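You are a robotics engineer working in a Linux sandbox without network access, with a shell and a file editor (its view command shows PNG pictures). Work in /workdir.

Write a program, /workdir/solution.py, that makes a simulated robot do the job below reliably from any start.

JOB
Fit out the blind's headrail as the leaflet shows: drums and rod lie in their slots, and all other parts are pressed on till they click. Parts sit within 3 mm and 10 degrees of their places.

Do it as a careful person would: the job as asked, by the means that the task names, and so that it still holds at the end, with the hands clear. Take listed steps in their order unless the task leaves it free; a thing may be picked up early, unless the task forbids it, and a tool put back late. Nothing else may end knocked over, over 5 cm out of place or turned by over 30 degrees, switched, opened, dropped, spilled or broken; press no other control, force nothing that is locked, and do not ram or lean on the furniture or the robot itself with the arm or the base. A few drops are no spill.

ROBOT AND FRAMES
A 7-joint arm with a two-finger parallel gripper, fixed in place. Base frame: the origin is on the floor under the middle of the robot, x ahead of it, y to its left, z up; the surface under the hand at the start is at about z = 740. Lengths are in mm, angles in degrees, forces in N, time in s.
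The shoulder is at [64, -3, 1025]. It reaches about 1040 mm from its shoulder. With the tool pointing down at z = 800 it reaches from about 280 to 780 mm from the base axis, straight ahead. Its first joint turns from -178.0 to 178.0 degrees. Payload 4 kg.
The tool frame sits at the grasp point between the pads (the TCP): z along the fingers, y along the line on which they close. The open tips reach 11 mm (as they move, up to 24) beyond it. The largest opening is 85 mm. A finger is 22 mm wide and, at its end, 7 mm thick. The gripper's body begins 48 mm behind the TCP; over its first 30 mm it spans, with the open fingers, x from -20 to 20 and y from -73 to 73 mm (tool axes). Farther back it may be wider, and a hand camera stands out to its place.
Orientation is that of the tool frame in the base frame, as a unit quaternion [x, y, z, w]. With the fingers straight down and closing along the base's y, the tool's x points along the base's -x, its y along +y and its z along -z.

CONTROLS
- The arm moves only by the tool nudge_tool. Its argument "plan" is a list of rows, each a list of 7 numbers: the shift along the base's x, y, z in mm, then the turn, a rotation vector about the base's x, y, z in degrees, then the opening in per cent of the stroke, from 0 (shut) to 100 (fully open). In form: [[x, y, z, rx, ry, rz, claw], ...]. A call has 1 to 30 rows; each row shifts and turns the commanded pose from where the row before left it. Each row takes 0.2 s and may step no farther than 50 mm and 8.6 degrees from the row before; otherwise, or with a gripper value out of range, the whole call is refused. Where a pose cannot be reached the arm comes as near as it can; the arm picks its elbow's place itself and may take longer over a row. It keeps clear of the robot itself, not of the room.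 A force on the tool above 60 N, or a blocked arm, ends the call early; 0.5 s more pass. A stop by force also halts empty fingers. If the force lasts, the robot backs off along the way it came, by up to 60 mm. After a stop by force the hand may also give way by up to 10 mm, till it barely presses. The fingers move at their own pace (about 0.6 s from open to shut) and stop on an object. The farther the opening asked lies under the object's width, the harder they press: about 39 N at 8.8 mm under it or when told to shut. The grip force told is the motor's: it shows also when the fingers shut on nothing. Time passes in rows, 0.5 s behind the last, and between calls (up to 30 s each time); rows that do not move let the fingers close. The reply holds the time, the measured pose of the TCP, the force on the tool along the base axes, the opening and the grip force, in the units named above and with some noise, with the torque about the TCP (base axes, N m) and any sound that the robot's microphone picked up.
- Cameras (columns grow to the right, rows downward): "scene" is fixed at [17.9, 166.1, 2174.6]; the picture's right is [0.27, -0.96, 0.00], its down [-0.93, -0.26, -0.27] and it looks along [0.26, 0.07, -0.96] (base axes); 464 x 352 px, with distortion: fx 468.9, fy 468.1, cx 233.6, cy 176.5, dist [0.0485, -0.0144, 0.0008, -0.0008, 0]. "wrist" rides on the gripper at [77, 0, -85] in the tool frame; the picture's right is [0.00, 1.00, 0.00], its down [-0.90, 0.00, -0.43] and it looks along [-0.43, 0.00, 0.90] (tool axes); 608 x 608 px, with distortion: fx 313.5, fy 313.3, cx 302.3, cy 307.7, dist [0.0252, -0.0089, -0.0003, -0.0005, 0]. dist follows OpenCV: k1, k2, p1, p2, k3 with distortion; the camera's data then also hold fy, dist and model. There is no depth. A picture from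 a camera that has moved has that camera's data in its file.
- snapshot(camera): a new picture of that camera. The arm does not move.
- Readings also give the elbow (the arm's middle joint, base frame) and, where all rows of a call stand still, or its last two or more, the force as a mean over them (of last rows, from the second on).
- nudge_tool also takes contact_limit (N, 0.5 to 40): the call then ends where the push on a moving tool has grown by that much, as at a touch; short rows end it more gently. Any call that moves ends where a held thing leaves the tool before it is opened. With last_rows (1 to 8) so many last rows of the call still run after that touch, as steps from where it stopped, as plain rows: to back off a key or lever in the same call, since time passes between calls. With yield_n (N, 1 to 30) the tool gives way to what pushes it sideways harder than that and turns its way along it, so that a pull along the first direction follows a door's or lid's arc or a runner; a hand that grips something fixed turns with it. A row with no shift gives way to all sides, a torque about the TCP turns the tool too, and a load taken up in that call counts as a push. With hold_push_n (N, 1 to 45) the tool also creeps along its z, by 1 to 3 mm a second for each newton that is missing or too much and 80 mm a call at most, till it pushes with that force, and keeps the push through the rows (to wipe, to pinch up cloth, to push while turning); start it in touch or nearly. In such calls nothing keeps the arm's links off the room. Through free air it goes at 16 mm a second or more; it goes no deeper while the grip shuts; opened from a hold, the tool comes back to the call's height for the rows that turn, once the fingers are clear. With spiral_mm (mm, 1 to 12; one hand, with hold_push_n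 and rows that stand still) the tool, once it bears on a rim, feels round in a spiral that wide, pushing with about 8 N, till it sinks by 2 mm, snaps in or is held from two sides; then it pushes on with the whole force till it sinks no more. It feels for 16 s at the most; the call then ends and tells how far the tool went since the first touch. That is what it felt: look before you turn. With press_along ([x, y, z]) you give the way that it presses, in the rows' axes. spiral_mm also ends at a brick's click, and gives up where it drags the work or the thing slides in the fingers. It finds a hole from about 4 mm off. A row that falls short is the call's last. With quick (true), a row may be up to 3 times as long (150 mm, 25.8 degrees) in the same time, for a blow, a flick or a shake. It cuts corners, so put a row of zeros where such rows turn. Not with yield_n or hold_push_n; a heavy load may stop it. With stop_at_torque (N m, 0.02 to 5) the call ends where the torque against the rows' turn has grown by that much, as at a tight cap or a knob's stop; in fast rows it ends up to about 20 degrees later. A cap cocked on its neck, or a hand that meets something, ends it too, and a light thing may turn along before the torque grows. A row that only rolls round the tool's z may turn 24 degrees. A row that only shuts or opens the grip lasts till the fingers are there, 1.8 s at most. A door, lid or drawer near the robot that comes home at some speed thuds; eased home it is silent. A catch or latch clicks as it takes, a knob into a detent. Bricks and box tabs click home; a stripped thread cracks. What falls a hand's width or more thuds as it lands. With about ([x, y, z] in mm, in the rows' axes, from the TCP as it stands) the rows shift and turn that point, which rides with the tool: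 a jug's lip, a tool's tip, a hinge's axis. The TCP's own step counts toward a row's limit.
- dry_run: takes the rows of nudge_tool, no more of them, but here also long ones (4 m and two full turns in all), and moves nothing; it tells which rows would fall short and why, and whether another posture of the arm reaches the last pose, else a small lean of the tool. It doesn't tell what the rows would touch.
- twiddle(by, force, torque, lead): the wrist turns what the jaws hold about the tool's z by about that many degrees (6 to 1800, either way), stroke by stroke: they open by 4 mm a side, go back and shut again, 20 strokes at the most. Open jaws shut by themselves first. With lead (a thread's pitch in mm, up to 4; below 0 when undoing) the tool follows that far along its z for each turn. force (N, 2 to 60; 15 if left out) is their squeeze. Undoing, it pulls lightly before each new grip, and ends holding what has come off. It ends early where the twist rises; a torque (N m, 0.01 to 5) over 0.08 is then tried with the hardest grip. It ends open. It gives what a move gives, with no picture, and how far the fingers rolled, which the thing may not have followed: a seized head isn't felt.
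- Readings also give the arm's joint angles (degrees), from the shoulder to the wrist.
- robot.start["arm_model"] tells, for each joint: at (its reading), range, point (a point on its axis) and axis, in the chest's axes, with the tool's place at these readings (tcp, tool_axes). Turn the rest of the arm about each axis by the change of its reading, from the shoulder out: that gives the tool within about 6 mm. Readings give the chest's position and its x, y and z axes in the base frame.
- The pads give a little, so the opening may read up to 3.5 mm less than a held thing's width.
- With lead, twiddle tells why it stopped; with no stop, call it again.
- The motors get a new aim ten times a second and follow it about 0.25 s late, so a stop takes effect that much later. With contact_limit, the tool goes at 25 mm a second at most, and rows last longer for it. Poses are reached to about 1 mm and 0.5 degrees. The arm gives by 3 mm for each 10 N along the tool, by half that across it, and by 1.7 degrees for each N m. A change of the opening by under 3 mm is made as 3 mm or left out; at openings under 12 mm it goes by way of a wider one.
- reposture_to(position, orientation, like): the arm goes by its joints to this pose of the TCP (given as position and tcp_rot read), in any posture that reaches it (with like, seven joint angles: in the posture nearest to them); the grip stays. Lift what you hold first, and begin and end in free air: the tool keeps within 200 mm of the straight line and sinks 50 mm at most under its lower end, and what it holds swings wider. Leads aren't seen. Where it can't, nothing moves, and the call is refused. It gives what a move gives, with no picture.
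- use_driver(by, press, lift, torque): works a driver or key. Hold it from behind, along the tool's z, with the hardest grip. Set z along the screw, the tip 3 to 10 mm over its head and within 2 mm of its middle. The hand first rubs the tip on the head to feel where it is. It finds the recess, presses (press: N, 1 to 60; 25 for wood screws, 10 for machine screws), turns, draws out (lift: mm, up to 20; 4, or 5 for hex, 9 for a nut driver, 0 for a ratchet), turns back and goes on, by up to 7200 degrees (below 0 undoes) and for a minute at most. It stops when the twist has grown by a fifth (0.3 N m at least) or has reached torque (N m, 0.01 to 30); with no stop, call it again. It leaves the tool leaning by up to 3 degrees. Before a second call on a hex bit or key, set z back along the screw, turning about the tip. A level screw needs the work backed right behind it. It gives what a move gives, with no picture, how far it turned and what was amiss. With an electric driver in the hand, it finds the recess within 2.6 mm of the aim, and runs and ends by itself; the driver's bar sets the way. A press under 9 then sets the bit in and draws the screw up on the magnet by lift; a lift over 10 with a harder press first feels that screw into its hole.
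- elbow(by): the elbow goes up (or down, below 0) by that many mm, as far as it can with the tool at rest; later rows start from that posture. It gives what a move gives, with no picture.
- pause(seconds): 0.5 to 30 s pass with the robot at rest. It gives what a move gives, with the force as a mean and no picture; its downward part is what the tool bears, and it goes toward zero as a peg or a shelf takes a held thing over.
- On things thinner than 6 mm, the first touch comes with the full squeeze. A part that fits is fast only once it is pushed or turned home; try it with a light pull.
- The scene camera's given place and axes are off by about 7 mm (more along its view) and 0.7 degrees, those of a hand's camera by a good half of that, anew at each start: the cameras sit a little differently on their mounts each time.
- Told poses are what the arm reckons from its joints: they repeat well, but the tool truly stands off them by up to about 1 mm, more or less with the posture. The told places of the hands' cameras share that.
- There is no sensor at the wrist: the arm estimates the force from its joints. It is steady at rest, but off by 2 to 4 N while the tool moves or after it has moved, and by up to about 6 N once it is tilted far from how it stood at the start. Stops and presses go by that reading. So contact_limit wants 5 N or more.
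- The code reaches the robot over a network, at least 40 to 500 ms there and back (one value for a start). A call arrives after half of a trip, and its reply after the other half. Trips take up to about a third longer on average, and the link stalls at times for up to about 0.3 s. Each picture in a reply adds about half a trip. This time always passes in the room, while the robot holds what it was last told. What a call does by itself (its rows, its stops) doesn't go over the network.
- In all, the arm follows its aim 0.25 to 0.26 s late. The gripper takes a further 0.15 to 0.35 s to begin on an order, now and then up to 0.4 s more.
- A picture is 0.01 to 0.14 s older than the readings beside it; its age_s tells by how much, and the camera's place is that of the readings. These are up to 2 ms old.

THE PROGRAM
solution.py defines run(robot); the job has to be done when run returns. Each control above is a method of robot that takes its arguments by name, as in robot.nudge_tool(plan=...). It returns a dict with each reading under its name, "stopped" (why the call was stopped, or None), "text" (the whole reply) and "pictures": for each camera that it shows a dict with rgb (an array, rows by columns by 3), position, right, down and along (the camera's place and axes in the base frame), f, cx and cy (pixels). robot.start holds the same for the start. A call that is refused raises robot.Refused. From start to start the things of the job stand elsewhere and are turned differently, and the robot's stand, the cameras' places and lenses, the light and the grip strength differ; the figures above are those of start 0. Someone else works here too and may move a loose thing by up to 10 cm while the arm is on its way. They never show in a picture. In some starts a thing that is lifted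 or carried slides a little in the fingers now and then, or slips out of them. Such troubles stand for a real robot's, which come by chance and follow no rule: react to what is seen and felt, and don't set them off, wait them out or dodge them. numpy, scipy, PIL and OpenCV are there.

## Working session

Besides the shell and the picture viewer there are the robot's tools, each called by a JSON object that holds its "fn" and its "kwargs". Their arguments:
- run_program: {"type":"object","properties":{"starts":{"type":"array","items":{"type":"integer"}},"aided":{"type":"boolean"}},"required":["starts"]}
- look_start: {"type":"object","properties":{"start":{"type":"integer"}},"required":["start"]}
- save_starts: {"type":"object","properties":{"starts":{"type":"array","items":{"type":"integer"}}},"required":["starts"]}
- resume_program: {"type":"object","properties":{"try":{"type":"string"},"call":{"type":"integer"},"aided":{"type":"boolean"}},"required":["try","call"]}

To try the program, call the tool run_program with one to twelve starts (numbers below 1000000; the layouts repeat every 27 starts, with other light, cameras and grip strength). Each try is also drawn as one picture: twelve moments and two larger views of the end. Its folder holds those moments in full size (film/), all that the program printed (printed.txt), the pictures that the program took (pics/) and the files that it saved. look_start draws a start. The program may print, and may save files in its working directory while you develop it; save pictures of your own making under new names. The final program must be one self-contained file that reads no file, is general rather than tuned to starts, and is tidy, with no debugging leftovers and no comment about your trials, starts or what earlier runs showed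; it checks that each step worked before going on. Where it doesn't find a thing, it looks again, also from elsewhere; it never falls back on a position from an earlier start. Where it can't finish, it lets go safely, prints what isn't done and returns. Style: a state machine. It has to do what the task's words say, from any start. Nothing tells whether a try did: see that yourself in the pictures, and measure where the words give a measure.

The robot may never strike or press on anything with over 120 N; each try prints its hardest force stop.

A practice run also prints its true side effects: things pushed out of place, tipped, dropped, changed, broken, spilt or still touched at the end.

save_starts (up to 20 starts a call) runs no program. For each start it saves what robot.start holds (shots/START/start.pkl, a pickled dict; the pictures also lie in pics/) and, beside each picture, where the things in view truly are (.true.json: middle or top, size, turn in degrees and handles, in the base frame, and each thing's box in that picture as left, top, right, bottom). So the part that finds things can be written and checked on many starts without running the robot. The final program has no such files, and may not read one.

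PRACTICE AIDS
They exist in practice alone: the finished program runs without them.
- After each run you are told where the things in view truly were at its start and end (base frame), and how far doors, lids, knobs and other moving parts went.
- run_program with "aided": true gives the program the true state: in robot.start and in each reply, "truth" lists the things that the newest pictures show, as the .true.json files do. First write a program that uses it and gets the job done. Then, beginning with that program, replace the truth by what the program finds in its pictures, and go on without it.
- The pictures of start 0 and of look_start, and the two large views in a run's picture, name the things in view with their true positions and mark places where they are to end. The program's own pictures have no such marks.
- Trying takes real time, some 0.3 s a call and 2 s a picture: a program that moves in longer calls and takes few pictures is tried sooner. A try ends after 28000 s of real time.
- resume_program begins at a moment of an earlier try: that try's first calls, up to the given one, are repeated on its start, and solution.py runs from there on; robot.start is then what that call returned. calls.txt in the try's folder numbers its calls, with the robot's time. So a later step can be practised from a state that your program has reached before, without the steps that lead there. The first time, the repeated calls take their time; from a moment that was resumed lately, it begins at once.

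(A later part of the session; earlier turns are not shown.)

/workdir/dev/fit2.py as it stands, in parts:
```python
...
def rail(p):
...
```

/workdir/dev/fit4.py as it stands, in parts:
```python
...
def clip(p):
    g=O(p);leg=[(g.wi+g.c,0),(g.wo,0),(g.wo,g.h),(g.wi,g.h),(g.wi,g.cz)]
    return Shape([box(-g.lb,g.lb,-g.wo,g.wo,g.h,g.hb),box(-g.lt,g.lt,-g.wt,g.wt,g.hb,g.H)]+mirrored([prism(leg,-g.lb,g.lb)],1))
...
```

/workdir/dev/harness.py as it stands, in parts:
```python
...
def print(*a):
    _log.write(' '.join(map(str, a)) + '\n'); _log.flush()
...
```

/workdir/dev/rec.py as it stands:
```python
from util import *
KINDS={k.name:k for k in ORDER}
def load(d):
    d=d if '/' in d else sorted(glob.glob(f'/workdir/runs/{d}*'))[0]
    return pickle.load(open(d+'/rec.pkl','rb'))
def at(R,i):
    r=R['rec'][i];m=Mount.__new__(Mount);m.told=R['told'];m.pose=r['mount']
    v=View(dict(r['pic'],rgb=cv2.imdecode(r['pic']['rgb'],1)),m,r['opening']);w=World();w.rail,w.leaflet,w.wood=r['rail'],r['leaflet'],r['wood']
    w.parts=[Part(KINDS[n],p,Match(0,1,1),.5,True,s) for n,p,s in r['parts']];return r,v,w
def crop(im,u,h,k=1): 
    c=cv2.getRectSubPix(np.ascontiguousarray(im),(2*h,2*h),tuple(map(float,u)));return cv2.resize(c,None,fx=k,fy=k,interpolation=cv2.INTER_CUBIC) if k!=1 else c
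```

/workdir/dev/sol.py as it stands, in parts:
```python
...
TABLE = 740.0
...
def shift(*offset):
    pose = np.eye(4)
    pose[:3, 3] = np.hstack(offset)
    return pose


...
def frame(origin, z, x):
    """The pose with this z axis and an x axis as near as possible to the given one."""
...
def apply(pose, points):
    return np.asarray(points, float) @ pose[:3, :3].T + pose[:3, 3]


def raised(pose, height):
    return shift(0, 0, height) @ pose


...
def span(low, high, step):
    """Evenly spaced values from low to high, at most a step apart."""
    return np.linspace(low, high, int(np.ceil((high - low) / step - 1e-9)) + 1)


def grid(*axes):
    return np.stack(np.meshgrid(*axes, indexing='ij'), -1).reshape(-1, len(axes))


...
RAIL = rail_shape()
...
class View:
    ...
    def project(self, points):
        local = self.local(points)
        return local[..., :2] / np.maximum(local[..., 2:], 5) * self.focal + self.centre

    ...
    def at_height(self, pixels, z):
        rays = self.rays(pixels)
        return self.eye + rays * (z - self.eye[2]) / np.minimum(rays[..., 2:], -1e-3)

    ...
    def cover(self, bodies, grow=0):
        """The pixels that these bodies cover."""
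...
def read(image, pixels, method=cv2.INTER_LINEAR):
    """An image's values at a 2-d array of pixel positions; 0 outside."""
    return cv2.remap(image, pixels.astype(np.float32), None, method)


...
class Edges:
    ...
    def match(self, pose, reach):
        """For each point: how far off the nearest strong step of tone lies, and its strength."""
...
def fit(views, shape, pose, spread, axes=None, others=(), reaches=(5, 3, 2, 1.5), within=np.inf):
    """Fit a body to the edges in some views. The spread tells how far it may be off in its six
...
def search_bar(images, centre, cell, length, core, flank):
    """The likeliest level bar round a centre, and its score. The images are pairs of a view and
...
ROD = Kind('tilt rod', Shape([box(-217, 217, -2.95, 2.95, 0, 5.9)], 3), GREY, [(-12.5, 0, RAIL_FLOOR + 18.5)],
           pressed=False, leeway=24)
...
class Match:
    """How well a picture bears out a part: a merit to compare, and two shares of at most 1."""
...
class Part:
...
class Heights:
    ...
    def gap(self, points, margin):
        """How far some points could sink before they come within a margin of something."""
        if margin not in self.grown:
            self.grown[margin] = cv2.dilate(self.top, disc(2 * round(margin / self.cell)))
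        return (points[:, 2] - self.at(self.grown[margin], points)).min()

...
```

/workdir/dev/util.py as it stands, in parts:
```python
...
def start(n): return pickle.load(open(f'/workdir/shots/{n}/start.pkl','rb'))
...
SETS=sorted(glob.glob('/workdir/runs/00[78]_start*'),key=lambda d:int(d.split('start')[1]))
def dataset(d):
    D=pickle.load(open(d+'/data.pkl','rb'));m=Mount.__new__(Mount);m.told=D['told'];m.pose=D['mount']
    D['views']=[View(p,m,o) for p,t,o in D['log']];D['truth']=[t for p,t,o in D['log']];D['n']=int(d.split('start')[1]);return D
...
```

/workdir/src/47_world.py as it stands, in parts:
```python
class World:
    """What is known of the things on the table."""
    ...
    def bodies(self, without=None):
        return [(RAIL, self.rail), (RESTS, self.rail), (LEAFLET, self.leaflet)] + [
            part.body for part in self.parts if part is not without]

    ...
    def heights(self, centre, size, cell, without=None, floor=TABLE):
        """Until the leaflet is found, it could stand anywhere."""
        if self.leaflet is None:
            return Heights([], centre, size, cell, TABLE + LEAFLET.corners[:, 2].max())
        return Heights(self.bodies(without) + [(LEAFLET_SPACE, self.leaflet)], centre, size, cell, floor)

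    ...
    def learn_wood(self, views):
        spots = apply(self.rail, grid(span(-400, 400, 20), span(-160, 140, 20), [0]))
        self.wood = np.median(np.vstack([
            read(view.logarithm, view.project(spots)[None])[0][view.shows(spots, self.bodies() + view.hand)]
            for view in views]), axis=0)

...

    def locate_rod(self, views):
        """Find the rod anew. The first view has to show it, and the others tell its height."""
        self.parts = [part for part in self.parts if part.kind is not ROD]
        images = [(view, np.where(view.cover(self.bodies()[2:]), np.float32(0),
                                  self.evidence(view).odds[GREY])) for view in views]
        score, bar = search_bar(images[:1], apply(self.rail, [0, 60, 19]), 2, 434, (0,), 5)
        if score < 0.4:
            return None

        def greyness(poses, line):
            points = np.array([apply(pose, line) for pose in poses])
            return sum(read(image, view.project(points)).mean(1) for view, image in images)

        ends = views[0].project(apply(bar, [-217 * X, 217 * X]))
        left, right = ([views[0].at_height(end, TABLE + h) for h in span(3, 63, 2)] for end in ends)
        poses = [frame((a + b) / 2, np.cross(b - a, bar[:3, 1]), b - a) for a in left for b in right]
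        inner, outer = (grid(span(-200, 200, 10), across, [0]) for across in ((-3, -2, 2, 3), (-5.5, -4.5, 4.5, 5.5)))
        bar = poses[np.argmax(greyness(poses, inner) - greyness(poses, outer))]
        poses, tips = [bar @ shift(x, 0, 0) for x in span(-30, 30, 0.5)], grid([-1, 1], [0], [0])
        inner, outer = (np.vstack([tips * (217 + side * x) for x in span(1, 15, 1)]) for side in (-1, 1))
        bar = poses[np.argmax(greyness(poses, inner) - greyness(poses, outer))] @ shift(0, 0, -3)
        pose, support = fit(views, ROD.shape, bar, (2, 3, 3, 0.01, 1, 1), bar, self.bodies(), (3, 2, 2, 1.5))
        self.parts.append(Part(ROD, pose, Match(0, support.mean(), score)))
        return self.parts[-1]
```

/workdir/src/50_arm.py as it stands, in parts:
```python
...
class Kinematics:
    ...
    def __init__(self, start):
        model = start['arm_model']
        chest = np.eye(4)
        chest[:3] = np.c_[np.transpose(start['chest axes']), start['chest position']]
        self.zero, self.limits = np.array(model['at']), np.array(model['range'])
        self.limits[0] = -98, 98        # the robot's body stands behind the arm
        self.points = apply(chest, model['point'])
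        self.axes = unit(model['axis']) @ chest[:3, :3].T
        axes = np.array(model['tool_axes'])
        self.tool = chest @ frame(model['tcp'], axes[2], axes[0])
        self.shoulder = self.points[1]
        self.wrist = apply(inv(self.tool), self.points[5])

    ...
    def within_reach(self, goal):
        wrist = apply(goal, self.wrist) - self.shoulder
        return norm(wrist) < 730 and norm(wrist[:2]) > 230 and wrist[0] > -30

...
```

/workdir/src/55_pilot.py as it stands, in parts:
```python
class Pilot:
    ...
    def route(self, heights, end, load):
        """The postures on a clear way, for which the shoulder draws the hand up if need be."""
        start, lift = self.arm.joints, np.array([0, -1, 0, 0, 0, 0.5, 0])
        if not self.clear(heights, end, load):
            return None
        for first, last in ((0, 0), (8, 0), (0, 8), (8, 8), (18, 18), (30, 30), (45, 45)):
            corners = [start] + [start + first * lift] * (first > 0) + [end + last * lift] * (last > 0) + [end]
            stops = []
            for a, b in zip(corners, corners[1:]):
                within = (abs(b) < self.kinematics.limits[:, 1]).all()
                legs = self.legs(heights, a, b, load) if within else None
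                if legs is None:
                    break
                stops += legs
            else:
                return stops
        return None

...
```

```bash
cd /workdir; ls runs/018_start2 runs/018_start2/film | head -40; cat dev/lg.sh dev/tr.sh dev/show.py dev/util.py dev/build.py; bash dev/tr.sh 018_start2 | head -40
```

```text
runs/018_start2:
calls.txt
film
film.png
log.txt
pics
printed.txt
rec.pkl
solution.py

runs/018_start2/film:
00_0s.png
01_101s.png
02_143s.png
03_241s.png
04_342s.png
05_530s.png
06_738s.png
07_1075s.png
08_1259s.png
09_1552s.png
10_1820s.png
11_2173s.png
#!/bin/bash
# brief log: no call lines except stops / sounds
f=$(ls -d /workdir/runs/$1*/log.txt | head -1)
awk '/^    [0-9]+ /{ if ($0 ~ /heard|stopped|left/ && $0 !~ /changed by as much/) print; next } /^    pic/{printf "[p%s]", $2; next} /^CHOOSE|cpu/{next} {print}' $f | cut -c1-${2:-170}
#!/bin/bash
# troubles only, with line numbers
for f in /workdir/runs/$1*/log.txt; do echo "== $f" | sed 's/.workdir.runs.//'; awk '/^    pic/{p=$2} /^[A-Z_]+ t=/{s=$1" "$2} /^[a-z]+( [a-z]+)?: |^Not done|Error/{k=$0; if (k==last) n++; else { if (n) print "   (x" n+1 ")"; n=0; print NR, "p" p, s, substr($0,1,110)}; last=k} END{if (n) print "   (x" n+1 ")"}' $f; done
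# show.py run pic [pic...] : whole pictures with the model's bodies drawn in
from rec import *
R=load(sys.argv[1]);ims=[]
for i in map(int,sys.argv[2:]):
    r,v,w=at(R,i)
    b=[p.body for p in w.parts]
    im=overlay(v,b,others=w.bodies(),gamma=.8)
    if r['held'] is not None: im=overlay(v,[(KINDS[r['kind']].shape,v.tool@r['held'])],col=(255,0,255),img=im)
    ims.append(label(im,f"{i} {r['state']} {r['kind']}"))
sheet(ims,min(len(ims),3))
import sys,json,pickle,glob,os,time
sys.path.insert(0,'/workdir/dev')
from sol import *
import sol
np.set_printoptions(precision=2,suppress=True,linewidth=160)
def loadpic(path):
    p=json.load(open(path.replace('.png','.json')));p['rgb']=cv2.imread(path)[:,:,::-1].copy();return p
def start(n): return pickle.load(open(f'/workdir/shots/{n}/start.pkl','rb'))
def tool0(s):
    m=s['arm_model'];T=np.eye(4);a=np.array(m['tool_axes']);return frame(np.add(m['tcp'],s['chest position']),a[2],a[0])
def overlay(view,bodies,k=1,col=(0,255,0),img=None,others=(),gamma=1):
    o=img if img is not None else cv2.resize((255*(view.rgb[:,:,::-1]/255)**gamma).astype(np.uint8),None,fx=k,fy=k,interpolation=cv2.INTER_CUBIC)
    for sh,T in bodies:
        e=Edges(view,sh,T,others)
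        if len(e):
            for u in (e.place(T)[1]+.5)*k-.5: cv2.circle(o,tuple(int(round(a*8)) for a in u),5 if k<2 else 8,col,-1,cv2.LINE_AA,3)
    return o
def sheet(ims,cols,path='/workdir/tmp/a.png'):
    h=max(i.shape[0] for i in ims);w=max(i.shape[1] for i in ims)
    ims=[cv2.copyMakeBorder(i,0,h-i.shape[0],0,w-i.shape[1],0) for i in ims]
    while len(ims)%cols: ims.append(np.zeros_like(ims[0]))
    cv2.imwrite(path,np.vstack([np.hstack(ims[i:i+cols]) for i in range(0,len(ims),cols)]))
def label(im,t,at=(4,16),col=(0,255,255),s=.5):
    im=np.ascontiguousarray(im);cv2.putText(im,str(t),at,0,s,(0,0,0),3);cv2.putText(im,str(t),at,0,s,col,1);return im
SETS=sorted(glob.glob('/workdir/runs/00[78]_start*'),key=lambda d:int(d.split('start')[1]))
def dataset(d):
    D=pickle.load(open(d+'/data.pkl','rb'));m=Mount.__new__(Mount);m.told=D['told'];m.pose=D['mount']
    D['views']=[View(p,m,o) for p,t,o in D['log']];D['truth']=[t for p,t,o in D['log']];D['n']=int(d.split('start')[1]);return D
def topdown(v,T,x0,x1,y0,y1,z,k=2):
    P=grid(np.arange(y1,y0,-1/k),np.arange(x0,x1,1/k),[z])[:,[1,0,2]].reshape(len(np.arange(y1,y0,-1/k)),-1,3)
    return read(np.ascontiguousarray(v.rgb[:,:,::-1]),v.project(apply(T,P)),cv2.INTER_CUBIC)
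import glob,sys
extra=sys.argv[1:]
txt=''.join(open(f).read() for f in sorted(glob.glob('/workdir/src/[0-9]*.py')))
open('/workdir/dev/sol.py','w').write(txt.rstrip()+'\n')
open('/workdir/solution.py','w').write((txt+''.join('\n'+open(f).read() for f in extra)).rstrip()+'\n')
== 018_start2/log.txt
88 p15 GRASP t=178 drum cradle: the fingers did not shut on it as planned
333 p42 INSERT t=606 cord lock: it does not go in
   (x2)
1053 p129 INSERT t=1733 valance hook: it does not go in
```

View /workdir/start0/pics/000_scene.png

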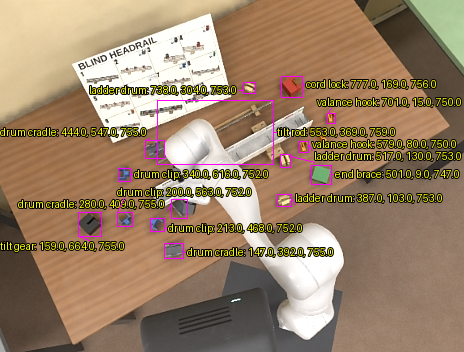

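View /workdir/runs/018_start2/film.png

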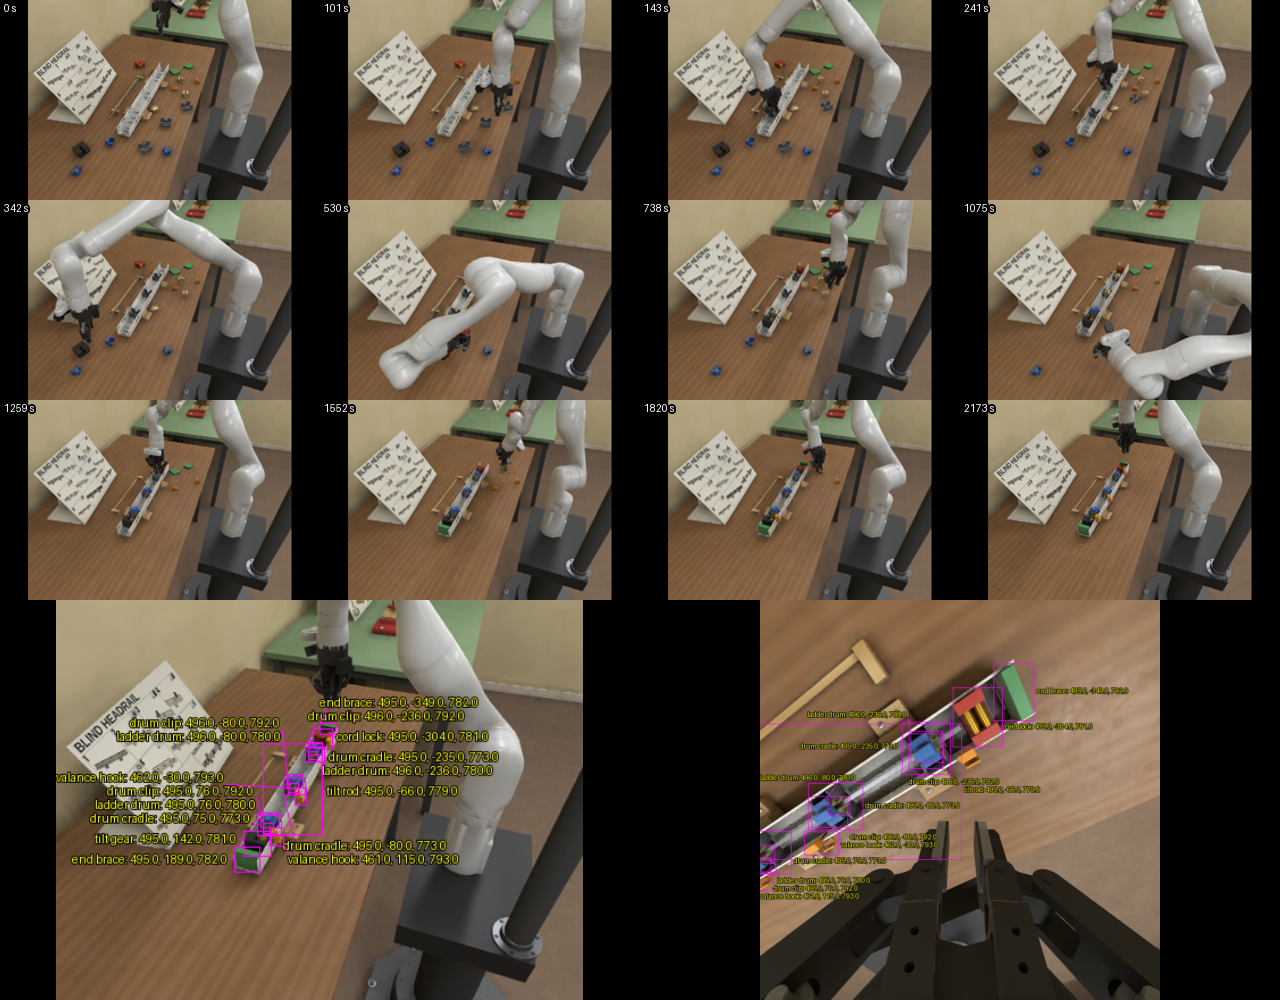

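```bash
cd /workdir; python3 - <<'E'
import re
def sub(f,a,b,n=1):
    s=open(f).read(); assert a in s,(f,a); open(f,'w').write(s.replace(a,b,n))
sub('src/50_arm.py',"self.limits[0] = -98, 98        # the robot's body stands behind the arm","self.limits[0] = -135, 100      # the robot's body stands behind the arm, to its left")
sub('src/50_arm.py'," and wrist[0] > -30","")
sub('src/55_pilot.py',"""                within = (abs(b) < self.kinematics.limits[:, 1]).all()
                legs = self.legs(heights, a, b, load) if within else None
""","""                legs = self.legs(heights, a, b, load) if b[1] > self.kinematics.limits[1, 0] else None
""")
E
python3 dev/build.py dev/harness.py; cd dev; python3 - <<'E'
from util import *
s=start(0);print(np.array(s['arm_model']['range']))
E
cat t27.py | head -40; cat t26.py | head -40; cat t10.py
```

```text
[[-175.  175.]
 [-126.  126.]
 [-175.  175.]
 [   2.  145.]
 [-175.  175.]
 [-117.  117.]
 [-175.  175.]]
from rec import *
# stats of new grey finds
out=[]
for d in sorted(glob.glob('/workdir/runs/'+sys.argv[1]+'*'))[int(sys.argv[2])::2]:
    if not os.path.exists(d+'/rec.pkl'): continue
    R=load(d);tr=set()
    for i,r in enumerate(R['rec']): tr|={(t['name'],tuple(t['centre'])) for t in r['truth'] or []}
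    for i,r in enumerate(R['rec'][:-1]):
        if r['wood'] is None or r['state'] in('line_up','verify'): continue
        new=[(n,p) for n,p,s in R['rec'][i+1]['parts'] if s is None and KINDS[n].colour is GREY and n!='tilt rod' and not any(m==n and norm(p-q)<1e-6 for m,q,_ in r['parts'])]
        if not new: continue
        r,v,w=at(R,i);held=[(KINDS[r['kind']].shape,v.tool@r['held'])] if r['held'] is not None else []
        ev=w.evidence(v,held)
        for n,p in new:
            part=Part(KINDS[n],p);c=part.middle;real=any(m==n and norm(c-q)<12 for m,q in tr)
            others=[q for q in w.parts if norm(q.middle-c)>12]
            m=ev.judge(part,ev.odds[GREY],[b for b in w.near(c) if norm(apply(b[1],b[0].centre)-c)>12])
            ex=v.cover([q.body for q in others]+w.bodies()[:3],3)
            ring=v.cover([part.body],9)&~v.cover([part.body],4)&~ex&~ev.hidden
            L=v.logarithm[ring]-w.wood
            woody=((abs(L[:,2]-L[:,0])<0.22)&(L.mean(1)>-1)).mean() if ring.any() else -1
            print('REAL' if real else 'fake',os.path.basename(d),i,n,apply(inv(w.rail),c).round(),'clar %.2f edges %.2f col %.2f shad %.2f woody %.2f'%(ev.clarity(part),m.edges,m.colour,m.shading,woody))
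from rec import *
# phantoms: known loose parts with no true part near
for d in sorted(glob.glob('/workdir/runs/'+sys.argv[1]+'*')):
    if not os.path.exists(d+'/rec.pkl'): continue
    R=load(d);seen=[];tr=[]
    for i,r in enumerate(R['rec']): tr+=[(t['name'],np.array(t['centre'])) for t in r['truth'] or []]
    tr={(n,tuple(c)) for n,c in tr}
    for i,r in enumerate(R['rec']):
        for n,p,s in r['parts']:
            c=apply(p,KINDS[n].shape.centre)
            if s is None and not any(m==n and norm(c-q)<12 for m,q in tr) and not any(m==n and norm(c-q)<5 for m,q in seen):
                seen.append((n,c));last=max(j for j,q in enumerate(R['rec']) if any(m==n and norm(apply(pp,KINDS[n].shape.centre)-c)<5 for m,pp,_ in q['parts']))
                print(os.path.basename(d),'pics',i-1,last,R['rec'][i-1]['state'],n,'rail',apply(inv(r['rail']),c).round(),'r %.0f'%norm(c[:2]))
from util import *
LAB=pickle.load(open('/workdir/tmp/labels.pkl','rb'))
for d in SETS[int(sys.argv[1])::int(sys.argv[2])]:
    D=dataset(d);w=World();w.rail,w.leaflet=D['rail'],D['leaflet'];V=D['views'][1:9];w.learn_wood(V)
    t=time.time();cnt=[0];orig=Evidence.identify
    def idf(s,*a): cnt[0]+=1;return orig(s,*a)
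    Evidence.identify=idf
    for v in V: w.observe(v)
    Evidence.identify=orig
    out=[];used=set()
    for l in LAB[D['n']]:
        k=next(k for k in SMALL if k.name==l['name']);c=apply(l['pose'],k.shape.centre)
        m=[p for p in w.parts if norm(p.middle-c)<15]
        if not m: out.append(('MISSING',k.name,apply(inv(w.rail),c).round()));continue
        p=min(m,key=lambda p:norm(p.middle-c));used.add(p)
        e=min(norm(difference(p.pose@S,l['pose'])[3:]) for S in k.symmetries)
        if p.kind is not k or norm(p.middle-c)>3 or (e>6 and k is not BRACE) or not p.match.good: out.append((k.name,p.kind.name,round(norm(p.middle-c),1),round(e),round(p.clarity,2),round(p.match.edges,2),round(p.match.colour,2)))
    for p in w.parts:
        if p not in used: out.append(('EXTRA',p.kind.name,apply(inv(w.rail),p.middle).round(),round(p.clarity,2),round(p.match.edges,2),round(p.match.colour,2)))
    print(D['n'],len(w.parts),'ident',cnt[0],'t',round(time.time()-t),'min edges',round(min(p.match.edges for p in used),2),'col',round(min(p.match.colour for p in used),2))
    for o in out: print('   ',*o)
    sys.stdout.flush()
```

```bash
cd /workdir; for r in 018_start1 018_start6 018_start3; do bash dev/tr.sh $r | head -20; done; grep -n "tilt rod" runs/018_start6/log.txt | head -30
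```

```text
== 018_start1/log.txt
41 p10 GRASP t=96 drum cradle: the fingers did not shut on it as planned
349 p43 CARRY t=597 cord lock: it slipped out of the fingers
386 p47 INSERT t=653 cord lock: it does not go in
634 p80 EXAMINE t=1014 tilt rod: it is not where it was seen
   (x14)
839 p136 GIVE_UP t=1295 Not done: tilt rod, drum clip, drum clip, drum clip, end brace, end brace, valance hook, valance hook, valance
== 018_start6/log.txt
489 p64 EXAMINE t=771 tilt rod: it is not where it was seen
569 p81 VERIFY t=889 tilt rod: it does not lie in its seat
581 p84 EXAMINE t=902 tilt rod: it is not where it was seen
594 p87 APPROACH t=930 tilt rod: the hand cannot get at it
   (x11)
646 p87 GIVE_UP t=1002 Not done: tilt rod, drum clip, drum clip, drum clip, end brace, end brace, valance hook, valance hook, valance
== 018_start3/log.txt
305 p38 EXAMINE t=504 cord lock: there is no close view of it
   (x2)
374 p63 SEARCH t=562 cord lock: none is to be seen
385 p65 EXAMINE t=684 cord lock: there is no close view of it
   (x2)
445 p84 SEARCH t=711 cord lock: none is to be seen
456 p86 EXAMINE t=840 cord lock: there is no close view of it
   (x2)
516 p105 SEARCH t=865 cord lock: none is to be seen
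528 p107 EXAMINE t=992 cord lock: there is no close view of it
   (x2)
588 p126 SEARCH t=1023 cord lock: none is to be seen
600 p128 EXAMINE t=1152 cord lock: there is no close view of it
   (x2)
617 p130 GIVE_UP t=1179 Not done: cord lock, ladder drum, ladder drum, ladder drum, tilt rod, drum clip, drum clip, drum clip, end bra
482:EXAMINE t=771 tilt rod (-12.5, 0, 36.5)
489:tilt rod: it is not where it was seen
490:RECOVER t=784 tilt rod (-12.5, 0, 36.5)
492:CHOOSE t=787 tilt rod (-12.5, 0, 36.5)
493:SEARCH t=787 tilt rod (-12.5, 0, 36.5)
509:CHOOSE t=818 tilt rod (-12.5, 0, 36.5)
510:EXAMINE t=818 tilt rod (-12.5, 0, 36.5)
517:CHOOSE t=830 tilt rod (-12.5, 0, 36.5)
518:APPROACH t=830 tilt rod (-12.5, 0, 36.5)
523:GRASP t=841 tilt rod (-12.5, 0, 36.5)
531:CARRY t=854 tilt rod (-12.5, 0, 36.5)
537:LINE_UP t=868 tilt rod (-12.5, 0, 36.5)
554:INSERT t=879 tilt rod (-12.5, 0, 36.5)
560:VERIFY t=889 tilt rod (-12.5, 0, 36.5)
569:tilt rod: it does not lie in its seat
570:RECOVER t=901 tilt rod (-12.5, 0, 36.5)
572:CHOOSE t=902 tilt rod (-12.5, 0, 36.5)
573:EXAMINE t=902 tilt rod (-12.5, 0, 36.5)
581:tilt rod: it is not where it was seen
582:RECOVER t=916 tilt rod (-12.5, 0, 36.5)
584:CHOOSE t=920 tilt rod (-12.5, 0, 36.5)
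585:EXAMINE t=920 tilt rod (-12.5, 0, 36.5)
592:CHOOSE t=930 tilt rod (-12.5, 0, 36.5)
593:APPROACH t=930 tilt rod (-12.5, 0, 36.5)
594:tilt rod: the hand cannot get at it
595:RECOVER t=930 tilt rod (-12.5, 0, 36.5)
597:CHOOSE t=939 tilt rod (-12.5, 0, 36.5)
598:APPROACH t=939 tilt rod (-12.5, 0, 36.5)
599:tilt rod: the hand cannot get at it
600:RECOVER t=939 tilt rod (-12.5, 0, 36.5)
```

```bash
cd /workdir/dev; python3 show.py 018_start6 62 63 64 79 80 81
```

```text
(no output)
```

View /workdir/tmp/a.png

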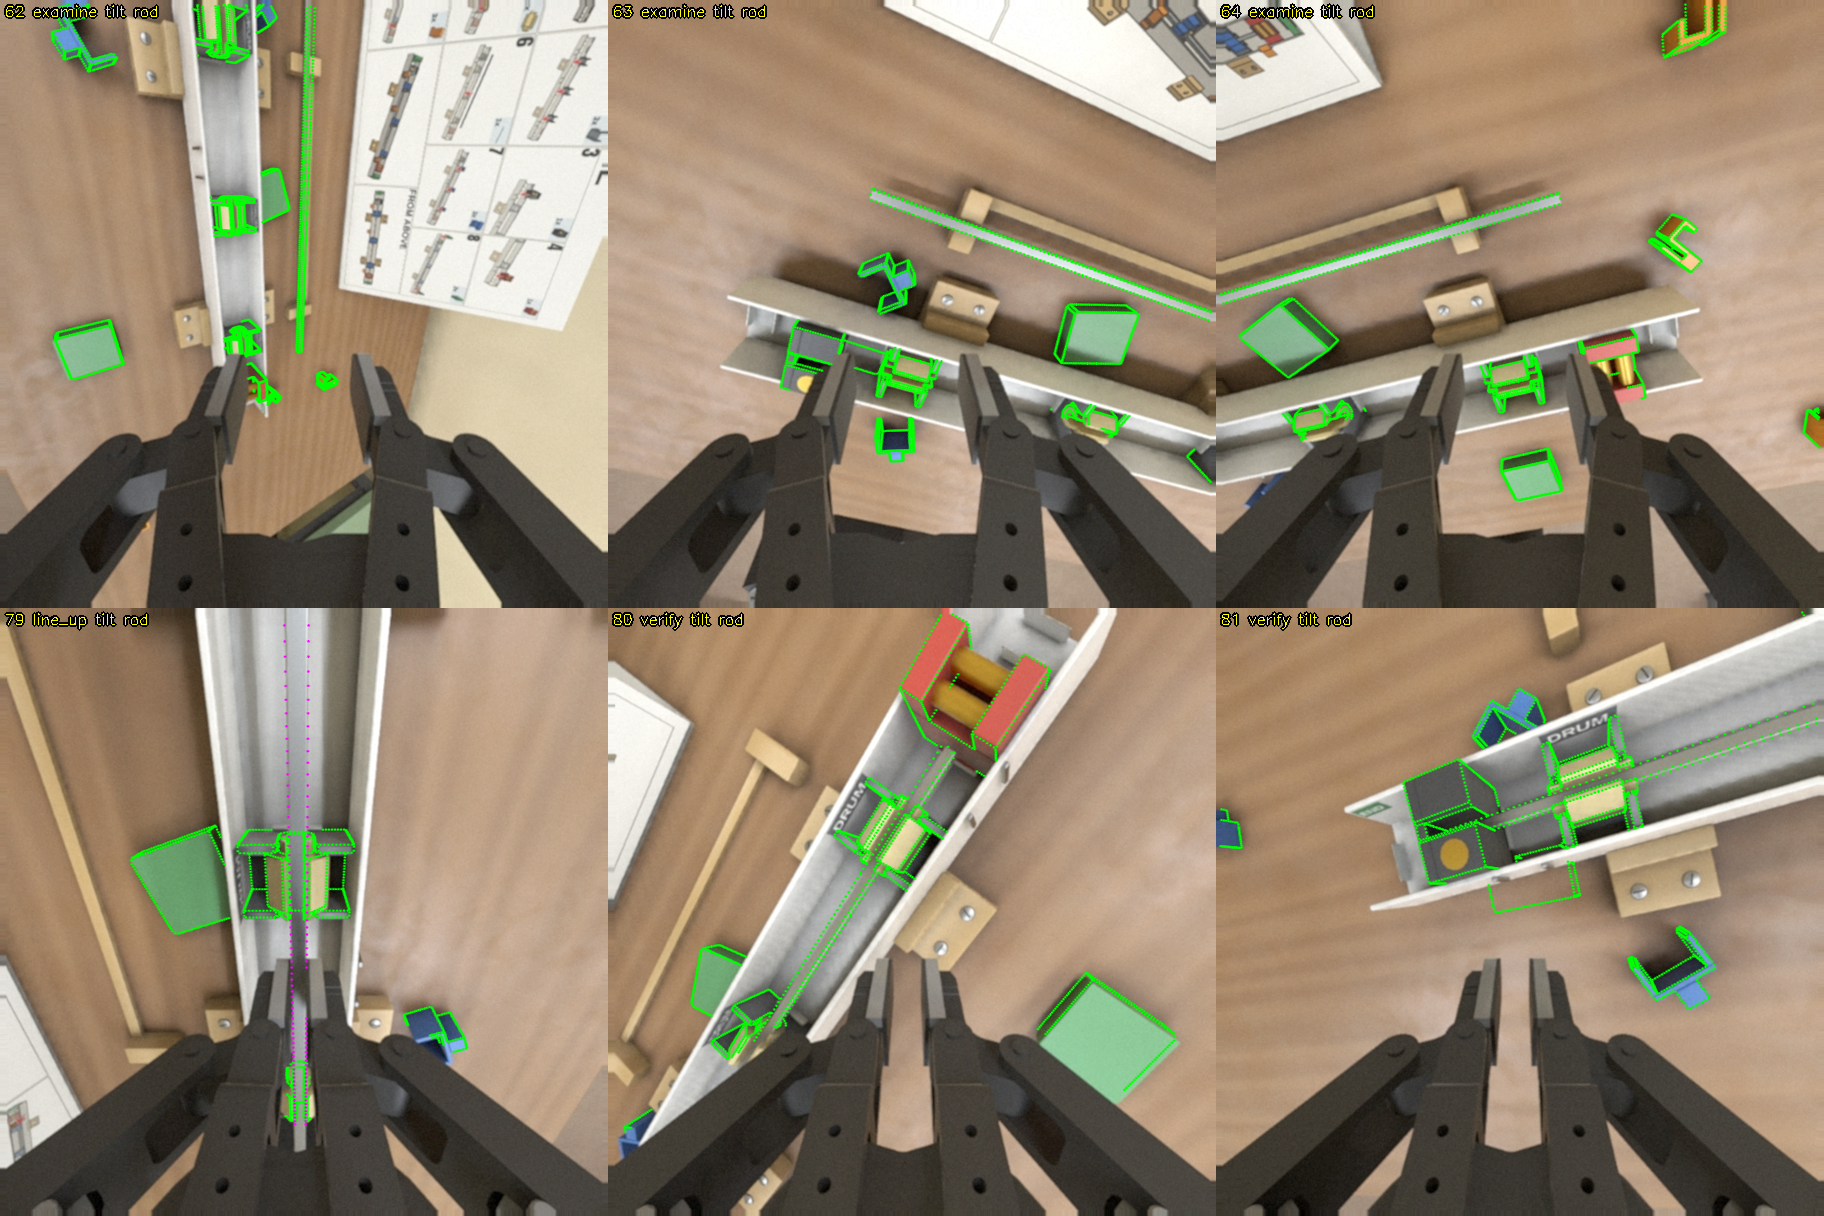

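```bash
cd /workdir; python3 - <<'E'
s=open('src/47_world.py').read()
a=s.index("    def locate_rod(self, views):")
new='''    def steel(self, view):
        """About 1 on steel, however it shines, and 0 on wood and on the things that are known."""
        blue = ((view.logarithm - self.wood) @ [-1, 0, 1] / 0.35).astype(np.float32)
        return np.clip(blue, -0.3, 1.2) * ~view.cover([(RAIL, self.rail), *self.bodies()[2:], *view.hand], 3)

    def locate_rod(self, views):
        """Find the rod anew. The first view has to show it, and the others tell its height."""
        self.parts = [part for part in self.parts if part.kind is not ROD]
        images = [(view, self.steel(view)) for view in views]
        score, bar = search_bar(images[:1], apply(self.rail, [0, 60, 19]), 2, 434, (0,), 5)
        if score < 0.3:
            return None

        def steel(poses, line):
            points = np.array([apply(pose, line) for pose in poses])
            return sum(read(image, view.project(points)).mean(1) for view, image in images)

        ends = views[0].project(apply(bar, [-217 * X, 217 * X]))
        left, right = ([views[0].at_height(end, TABLE + h) for h in span(3, 63, 2)] for end in ends)
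        poses = [frame((a + b) / 2, np.cross(b - a, bar[:3, 1]), b - a) for a in left for b in right]
        inner, outer = (grid(span(-200, 200, 10), across, [0]) for across in ((-3, -2, 2, 3), (-5.5, -4.5, 4.5, 5.5)))
        bar = poses[np.argmax(steel(poses, inner) - steel(poses, outer))]
        poses, tips = [bar @ shift(x, 0, 0) for x in span(-60, 60, 0.5)], grid([-1, 1], [0], [0])
        inner, outer = (np.vstack([tips * (217 + side * x) for x in span(1, 15, 1)]) for side in (-1, 1))
        bar = poses[np.argmax(steel(poses, inner) - steel(poses, outer))] @ shift(0, 0, -3)
        pose, support = fit(views, ROD.shape, bar, (2, 3, 3, 0.01, 1, 1), bar, self.bodies(), (3, 2, 2, 1.5))
        self.parts.append(Part(ROD, pose, Match(0, support.mean(), score)))
        return self.parts[-1]
'''
open('src/47_world.py','w').write(s[:a]+new)
E
python3 dev/build.py dev/harness.py; cd dev; cat > t29.py <<'E'
from rec import *
def rep(tag,w,p,tr):
    if p is None: print(tag,'NONE');return
    L=inv(w.rail)@p.pose
    print(tag,'rail',L[:3,3].round(1),'dir',(L[:3,0]*434).round(1),'edges %.2f score %.2f'%(p.match.edges,p.match.colour),'truth',None if tr is None else (p.middle-tr).round(1));sys.stdout.flush()
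def tru(t): return next((np.array(x['centre']) for x in t or [] if x['name']=='tilt rod'),None)
if sys.argv[1]=='a':
  for d in SETS:
    D=dataset(d);w=World();w.rail,w.leaflet=D['rail'],D['leaflet'];V=D['views'];w.learn_wood(V[1:9])
    rep(D['n'],w,w.locate_rod(V[:9]),tru(D['truth'][0]))
else:
  for d in sorted(glob.glob('/workdir/runs/01[5-9]*')):
    if not os.path.exists(d+'/rec.pkl'): continue
    R=load(d);rec=R['rec']
    k=[i for i,r in enumerate(rec) if r['state']=='survey']
    if k and len(rec)>k[-1]+1:
        r,v,w=at(R,k[-1]+1);V=[at(R,i)[1] for i in [k[0]-1]+k]
        for u in V: u.mount=v.mount
        w.parts=[];rep(os.path.basename(d)+' survey',w,w.locate_rod(V),tru(rec[k[0]-1]['truth']))
    k=[i for i,r in enumerate(rec) if r['state']=='examine' and r['kind']=='tilt rod']
    for j in range(0,min(len(k),6),3):
        r,v,w=at(R,k[j]);rep(os.path.basename(d)+' ex%d'%k[j],w,w.locate_rod([at(R,i)[1] for i in k[j:j+3]]),tru(r['truth']))
E
export OMP_NUM_THREADS=1; (python3 t29.py a > ../tmp/a.txt 2>&1 &  python3 t29.py b > ../tmp/b.txt 2>&1; wait); cat ../tmp/a.txt ../tmp/b.txt
```

```text
0 rail [  0.  106.9  16.2] dir [434.    0.1  -0.4] edges 0.85 score 1.08 truth [-1.2  0.7 -0.3]
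1 rail [  0.1 107.2  20.6] dir [434.    0.3  -0.3] edges 0.69 score 1.08 truth [ 0.8 -0.7  5.1]
2 rail [ -0.2 106.8  16.7] dir [-434.    -0.1    0.2] edges 0.77 score 1.09 truth [0.2 0.4 0.2]
5 rail [ -0.1 106.7  16.5] dir [-434.    -0.1    0.7] edges 0.73 score 1.08 truth [0.  1.1 0.7]
7 rail [ -0.2 106.8  20.2] dir [-434.     0.2   -3.1] edges 0.71 score 1.08 truth [0.7 0.8 4.8]
10 rail [ -0.  107.2  19.3] dir [433.9  -0.7  -7.1] edges 0.71 score 1.08 truth [0.1 0.3 3.6]
13 rail [ -0.3 107.2  18.9] dir [433.9  -0.7  -7.8] edges 0.73 score 1.08 truth [-0.7  1.2  2.3]
16 rail [  0.  106.4  19.7] dir [-433.9    1.    -8. ] edges 0.66 score 1.08 truth [-0.6  0.1  3.8]
19 rail [-25.2  81.   15.7] dir [432.   41.9   2.3] edges 0.82 score 1.05 truth [0.6 0.4 0.5]
20 rail [  0.2 107.1  18.6] dir [433.9  -0.3  -7. ] edges 0.72 score 1.08 truth [-1.1  0.9  2.5]
23 rail [ -0.1 106.7  15.9] dir [-434.    -0.2    0.3] edges 0.78 score 1.08 truth [-0.9  0.8 -0.2]
25 rail [  2.5 108.3  28.1] dir [-434.     0.5    0.1] edges 0.65 score 1.09 truth [ 1.6 -2.3 12.1]
016_start0 survey rail [  0.1 107.1  16.1] dir [434.    0.2  -0.6] edges 0.85 score 1.08 truth [-1.1  0.9 -0.6]
016_start0 ex89 rail [  0.6 107.2  15.5] dir [434.   -0.6   1.4] edges 0.81 score 1.08 truth [-0.6  0.6 -1.2]
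017_start1 survey rail [  0.  107.3  18.9] dir [434.    0.1  -6.1] edges 0.69 score 1.08 truth [ 0.8 -0.7  3.2]
017_start2 survey rail [ -0.2 106.9  16.7] dir [-434.    -0.2    0.1] edges 0.78 score 1.09 truth [ 0.3  0.3 -0. ]
017_start3 survey rail [ -0.2 106.7  16.1] dir [-434.     0.2   -0.4] edges 0.80 score 1.07 truth [-0.4  0.6 -0.6]
018_start1 survey rail [  0.1 107.3  19. ] dir [434.    0.1  -5.9] edges 0.70 score 1.08 truth [ 0.8 -0.7  3.3]
018_start1 ex78 rail [ -0.1 106.9  15.4] dir [434.   -0.   -0.4] edges 0.83 score 1.07 truth [ 0.4 -0.8 -0.2]
018_start1 ex82 rail [ -0.4 107.   15.8] dir [434.    0.2  -0.5] edges 0.84 score 1.07 truth [ 0.2 -0.5  0.2]
018_start2 survey rail [ -0.1 107.3  19.4] dir [-434.     0.8    6.1] edges 0.73 score 1.08 truth [0.6 0.2 2.8]
018_start2 ex65 rail [ -0.1 106.7  18.6] dir [-434.    -0.1    0.2] edges 0.78 score 1.08 truth [0.1 0.2 2. ]
018_start3 survey rail [  0.2 107.   18.2] dir [-434.     0.8    6. ] edges 0.68 score 1.07 truth [-1.   0.3  1.3]
018_start6 survey rail [ -0.1 107.1  18.7] dir [434.   -0.6  -6.1] edges 0.70 score 1.08 truth [ 0.2 -0.8  2.6]
018_start6 ex62 rail [ -0.2 106.6  14.8] dir [434.   -0.2  -0.8] edges 0.75 score 1.01 truth [-0.2 -1.1 -1.3]
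018_start6 ex72 rail [ -0.2 106.7  15.4] dir [434.   -0.1  -0.4] edges 0.74 score 1.02 truth [-0.2 -1.  -0.7]
```

```bash
cd /workdir; python3 - <<'E'
s=open('src/47_world.py').read()
a=s.index("    def locate_rod(self, views):")
new='''    def locate_rod(self, views):
        """Find the rod anew by its top face. The first view has to show it. Its height is that at
        which the other views show it, and at which each of its halves rests on something."""
        self.parts = [part for part in self.parts if part.kind is not ROD]
        images = [(view, self.steel(view)) for view in views]
        score, bar = search_bar(images[:1], apply(self.rail, [0, 60, 22]), 2, 434, (0,), 5)
        if score < 0.3:
            return None
        things = self.heights(bar[:3, 3], 800, 2)

        def steel(poses, line):
            points = np.array([apply(pose, line) for pose in poses])
            return sum(read(image, view.project(points)).mean(1) for view, image in images)

        def hovering(pose):
            return sum(abs(things.gap(apply(pose, grid(side * span(0, 217, 4), [0], [-6])), 0)) for side in (-1, 1))

        ends = views[0].project(apply(bar, [-217 * X, 217 * X]))
        left, right = ([views[0].at_height(end, TABLE + h) for h in span(6, 66, 2)] for end in ends)
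        poses = [frame((a + b) / 2, np.cross(b - a, bar[:3, 1]), b - a) for a in left for b in right]
        inner, outer = (grid(span(-200, 200, 10), across, [0]) for across in ((-2, 0, 2), (-6, -5, 5, 6)))
        bar = poses[np.argmax(steel(poses, inner) - steel(poses, outer) - [0.03 * hovering(pose) for pose in poses])]
        poses, tips = [bar @ shift(x, 0, 0) for x in span(-60, 60, 0.5)], grid([-1, 1], [0], [0])
        inner, outer = (np.vstack([tips * (217 + side * x) for x in span(1, 15, 1)]) for side in (-1, 1))
        bar = poses[np.argmax(steel(poses, inner) - steel(poses, outer))] @ shift(0, 0, -6)
        height = 0.02 if hovering(raised(bar, 6)) < 1 else 1
        pose, support = fit(views, ROD.shape, bar, (2, 3, 3 * height, 0.01, height, 1), bar, self.bodies(), (3, 2, 2, 1.5))
        self.parts.append(Part(ROD, pose, Match(0, support.mean(), score)))
        return self.parts[-1]
'''
open('src/47_world.py','w').write(s[:a]+new)
E
python3 dev/build.py dev/harness.py; cd dev; export OMP_NUM_THREADS=1; (python3 t29.py a > ../tmp/a.txt 2>&1 &  python3 t29.py b > ../tmp/b.txt 2>&1; wait); cat ../tmp/a.txt ../tmp/b.txt
```

```text
0 rail [  0.1 106.9  16.4] dir [434.    0.1   0.3] edges 0.84 score 1.08 truth [-1.2  0.7 -0.1]
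1 rail [ -0.1 106.8  16.5] dir [434.    0.1  -0.2] edges 0.76 score 1.08 truth [ 0.4 -0.8  1. ]
2 rail [ -0.2 106.8  16.5] dir [-434.    -0.1   -0. ] edges 0.77 score 1.09 truth [ 0.2  0.4 -0. ]
5 rail [ -0.2 106.7  15.9] dir [-434.    -0.1   -0.4] edges 0.71 score 1.09 truth [0.1 1.2 0.1]
7 rail [ -0.2 107.   16.1] dir [-434.    -0.5    1.1] edges 0.80 score 1.08 truth [0.9 0.7 0.7]
10 rail [ -0.  106.8  16.2] dir [434.   0.  -0.] edges 0.76 score 1.08 truth [-0.2  0.1  0.5]
13 rail [ -0.1 107.   16.1] dir [434.   -0.   -0.7] edges 0.79 score 1.08 truth [-0.8  0.8 -0.5]
16 rail [ -0.1 106.9  15.9] dir [-434.     0.1    0.5] edges 0.72 score 1.08 truth [-0.3 -0.2  0.1]
19 rail [-25.2  81.   15.6] dir [432.   41.9   2.3] edges 0.82 score 1.05 truth [0.7 0.4 0.5]
20 rail [  0.1 106.9  15.8] dir [434.    0.1  -0.4] edges 0.80 score 1.08 truth [-1.3  0.8 -0.3]
23 rail [ -0.1 106.7  16. ] dir [-434.    -0.1   -0.3] edges 0.78 score 1.08 truth [-0.9  0.8 -0.1]
25 rail [ -0.1 106.9  16.9] dir [-434.     0.1   -0.2] edges 0.83 score 1.09 truth [0.2 0.3 0.8]
016_start0 survey rail [  0.  107.1  15.8] dir [434.    0.2  -1.3] edges 0.84 score 1.08 truth [-1.1  0.9 -0.9]
016_start0 ex89 rail [  0.6 107.2  15.5] dir [434.   -0.6   1.5] edges 0.81 score 1.08 truth [-0.6  0.6 -1.2]
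017_start1 survey rail [ -0.  107.1  16. ] dir [434.    0.4  -0.3] edges 0.76 score 1.08 truth [ 0.6 -0.8  0.4]
017_start2 survey rail [ -0.2 106.9  16.7] dir [-434.    -0.2    0.1] edges 0.78 score 1.09 truth [ 0.3  0.3 -0. ]
017_start3 survey rail [ -0.2 106.7  16.1] dir [-434.     0.2   -0.4] edges 0.80 score 1.07 truth [-0.4  0.6 -0.6]
018_start1 survey rail [ -0.  107.1  15.9] dir [434.    0.3  -0. ] edges 0.76 score 1.08 truth [ 0.6 -0.8  0.3]
018_start1 ex78 rail [ -0.1 106.9  15.4] dir [434.   -0.   -0.4] edges 0.83 score 1.07 truth [ 0.4 -0.8 -0.3]
018_start1 ex82 rail [ -0.4 107.   15.8] dir [434.    0.2  -0.5] edges 0.84 score 1.07 truth [ 0.2 -0.5  0.2]
018_start2 survey rail [ -0.2 106.9  16.8] dir [-434.    -0.1   -0. ] edges 0.77 score 1.08 truth [0.3 0.3 0.1]
018_start2 ex65 rail [ -0.1 106.7  18.6] dir [-434.    -0.1    0.2] edges 0.78 score 1.09 truth [0.1 0.2 1.9]
018_start3 survey rail [  0.3 106.5  14.3] dir [-433.9    1.1    6.5] edges 0.63 score 1.08 truth [-1.1  0.8 -2.6]
018_start6 survey rail [ -0.  106.8  15.8] dir [434.   -0.    0.2] edges 0.74 score 1.07 truth [ 0.  -1.  -0.3]
018_start6 ex62 rail [ -0.1 106.6  14.8] dir [434.   -0.2  -0.9] edges 0.75 score 1.00 truth [-0.2 -1.1 -1.3]
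018_start6 ex72 rail [ -0.2 106.7  15.3] dir [434.   -0.1  -0.4] edges 0.74 score 1.04 truth [-0.2 -1.  -0.7]
```

```bash
cd /workdir/dev; cat > /tmp/x.py <<'E'
from rec import *
of=sol.fit
def f(views,shape,pose,spread,*a):
    r=of(views,shape,pose,spread,*a);print('fit',(inv(w.rail)@pose)[:3,3],pose[2,0]*434,spread,'->',(inv(w.rail)@r[0])[:3,3]);return r
sol.fit=f
for run,k in(('018_start2',[65,66,67]),('018_start6',[62,63,64]),('016_start0',[89,90,91])):
    R=load(run);r,v,w=at(R,k[0]);w.locate_rod([at(R,i)[1] for i in k]);print(w.rail[2])
E
cp /tmp/x.py t30.py; python3 t30.py; python3 show.py 018_start2 65 66 67
```

```text
fit [  0.06 106.07  15.58] 1.9979135160340546 (2, 3, 3, 0.01, 1, 1) -> [ -0.07 106.74  18.55]
[ -0.    0.    1.  739.3]
fit [ -0.07 106.67  15.06] -1.9926129062148825 (2, 3, 3, 0.01, 1, 1) -> [ -0.12 106.56  14.77]
[  0.    -0.     1.   739.99]
fit [  0.82 106.48  13.66] -1.9884304252402072 (2, 3, 3, 0.01, 1, 1) -> [  0.59 107.18  15.54]
[ -0.     0.     1.   739.32]
```

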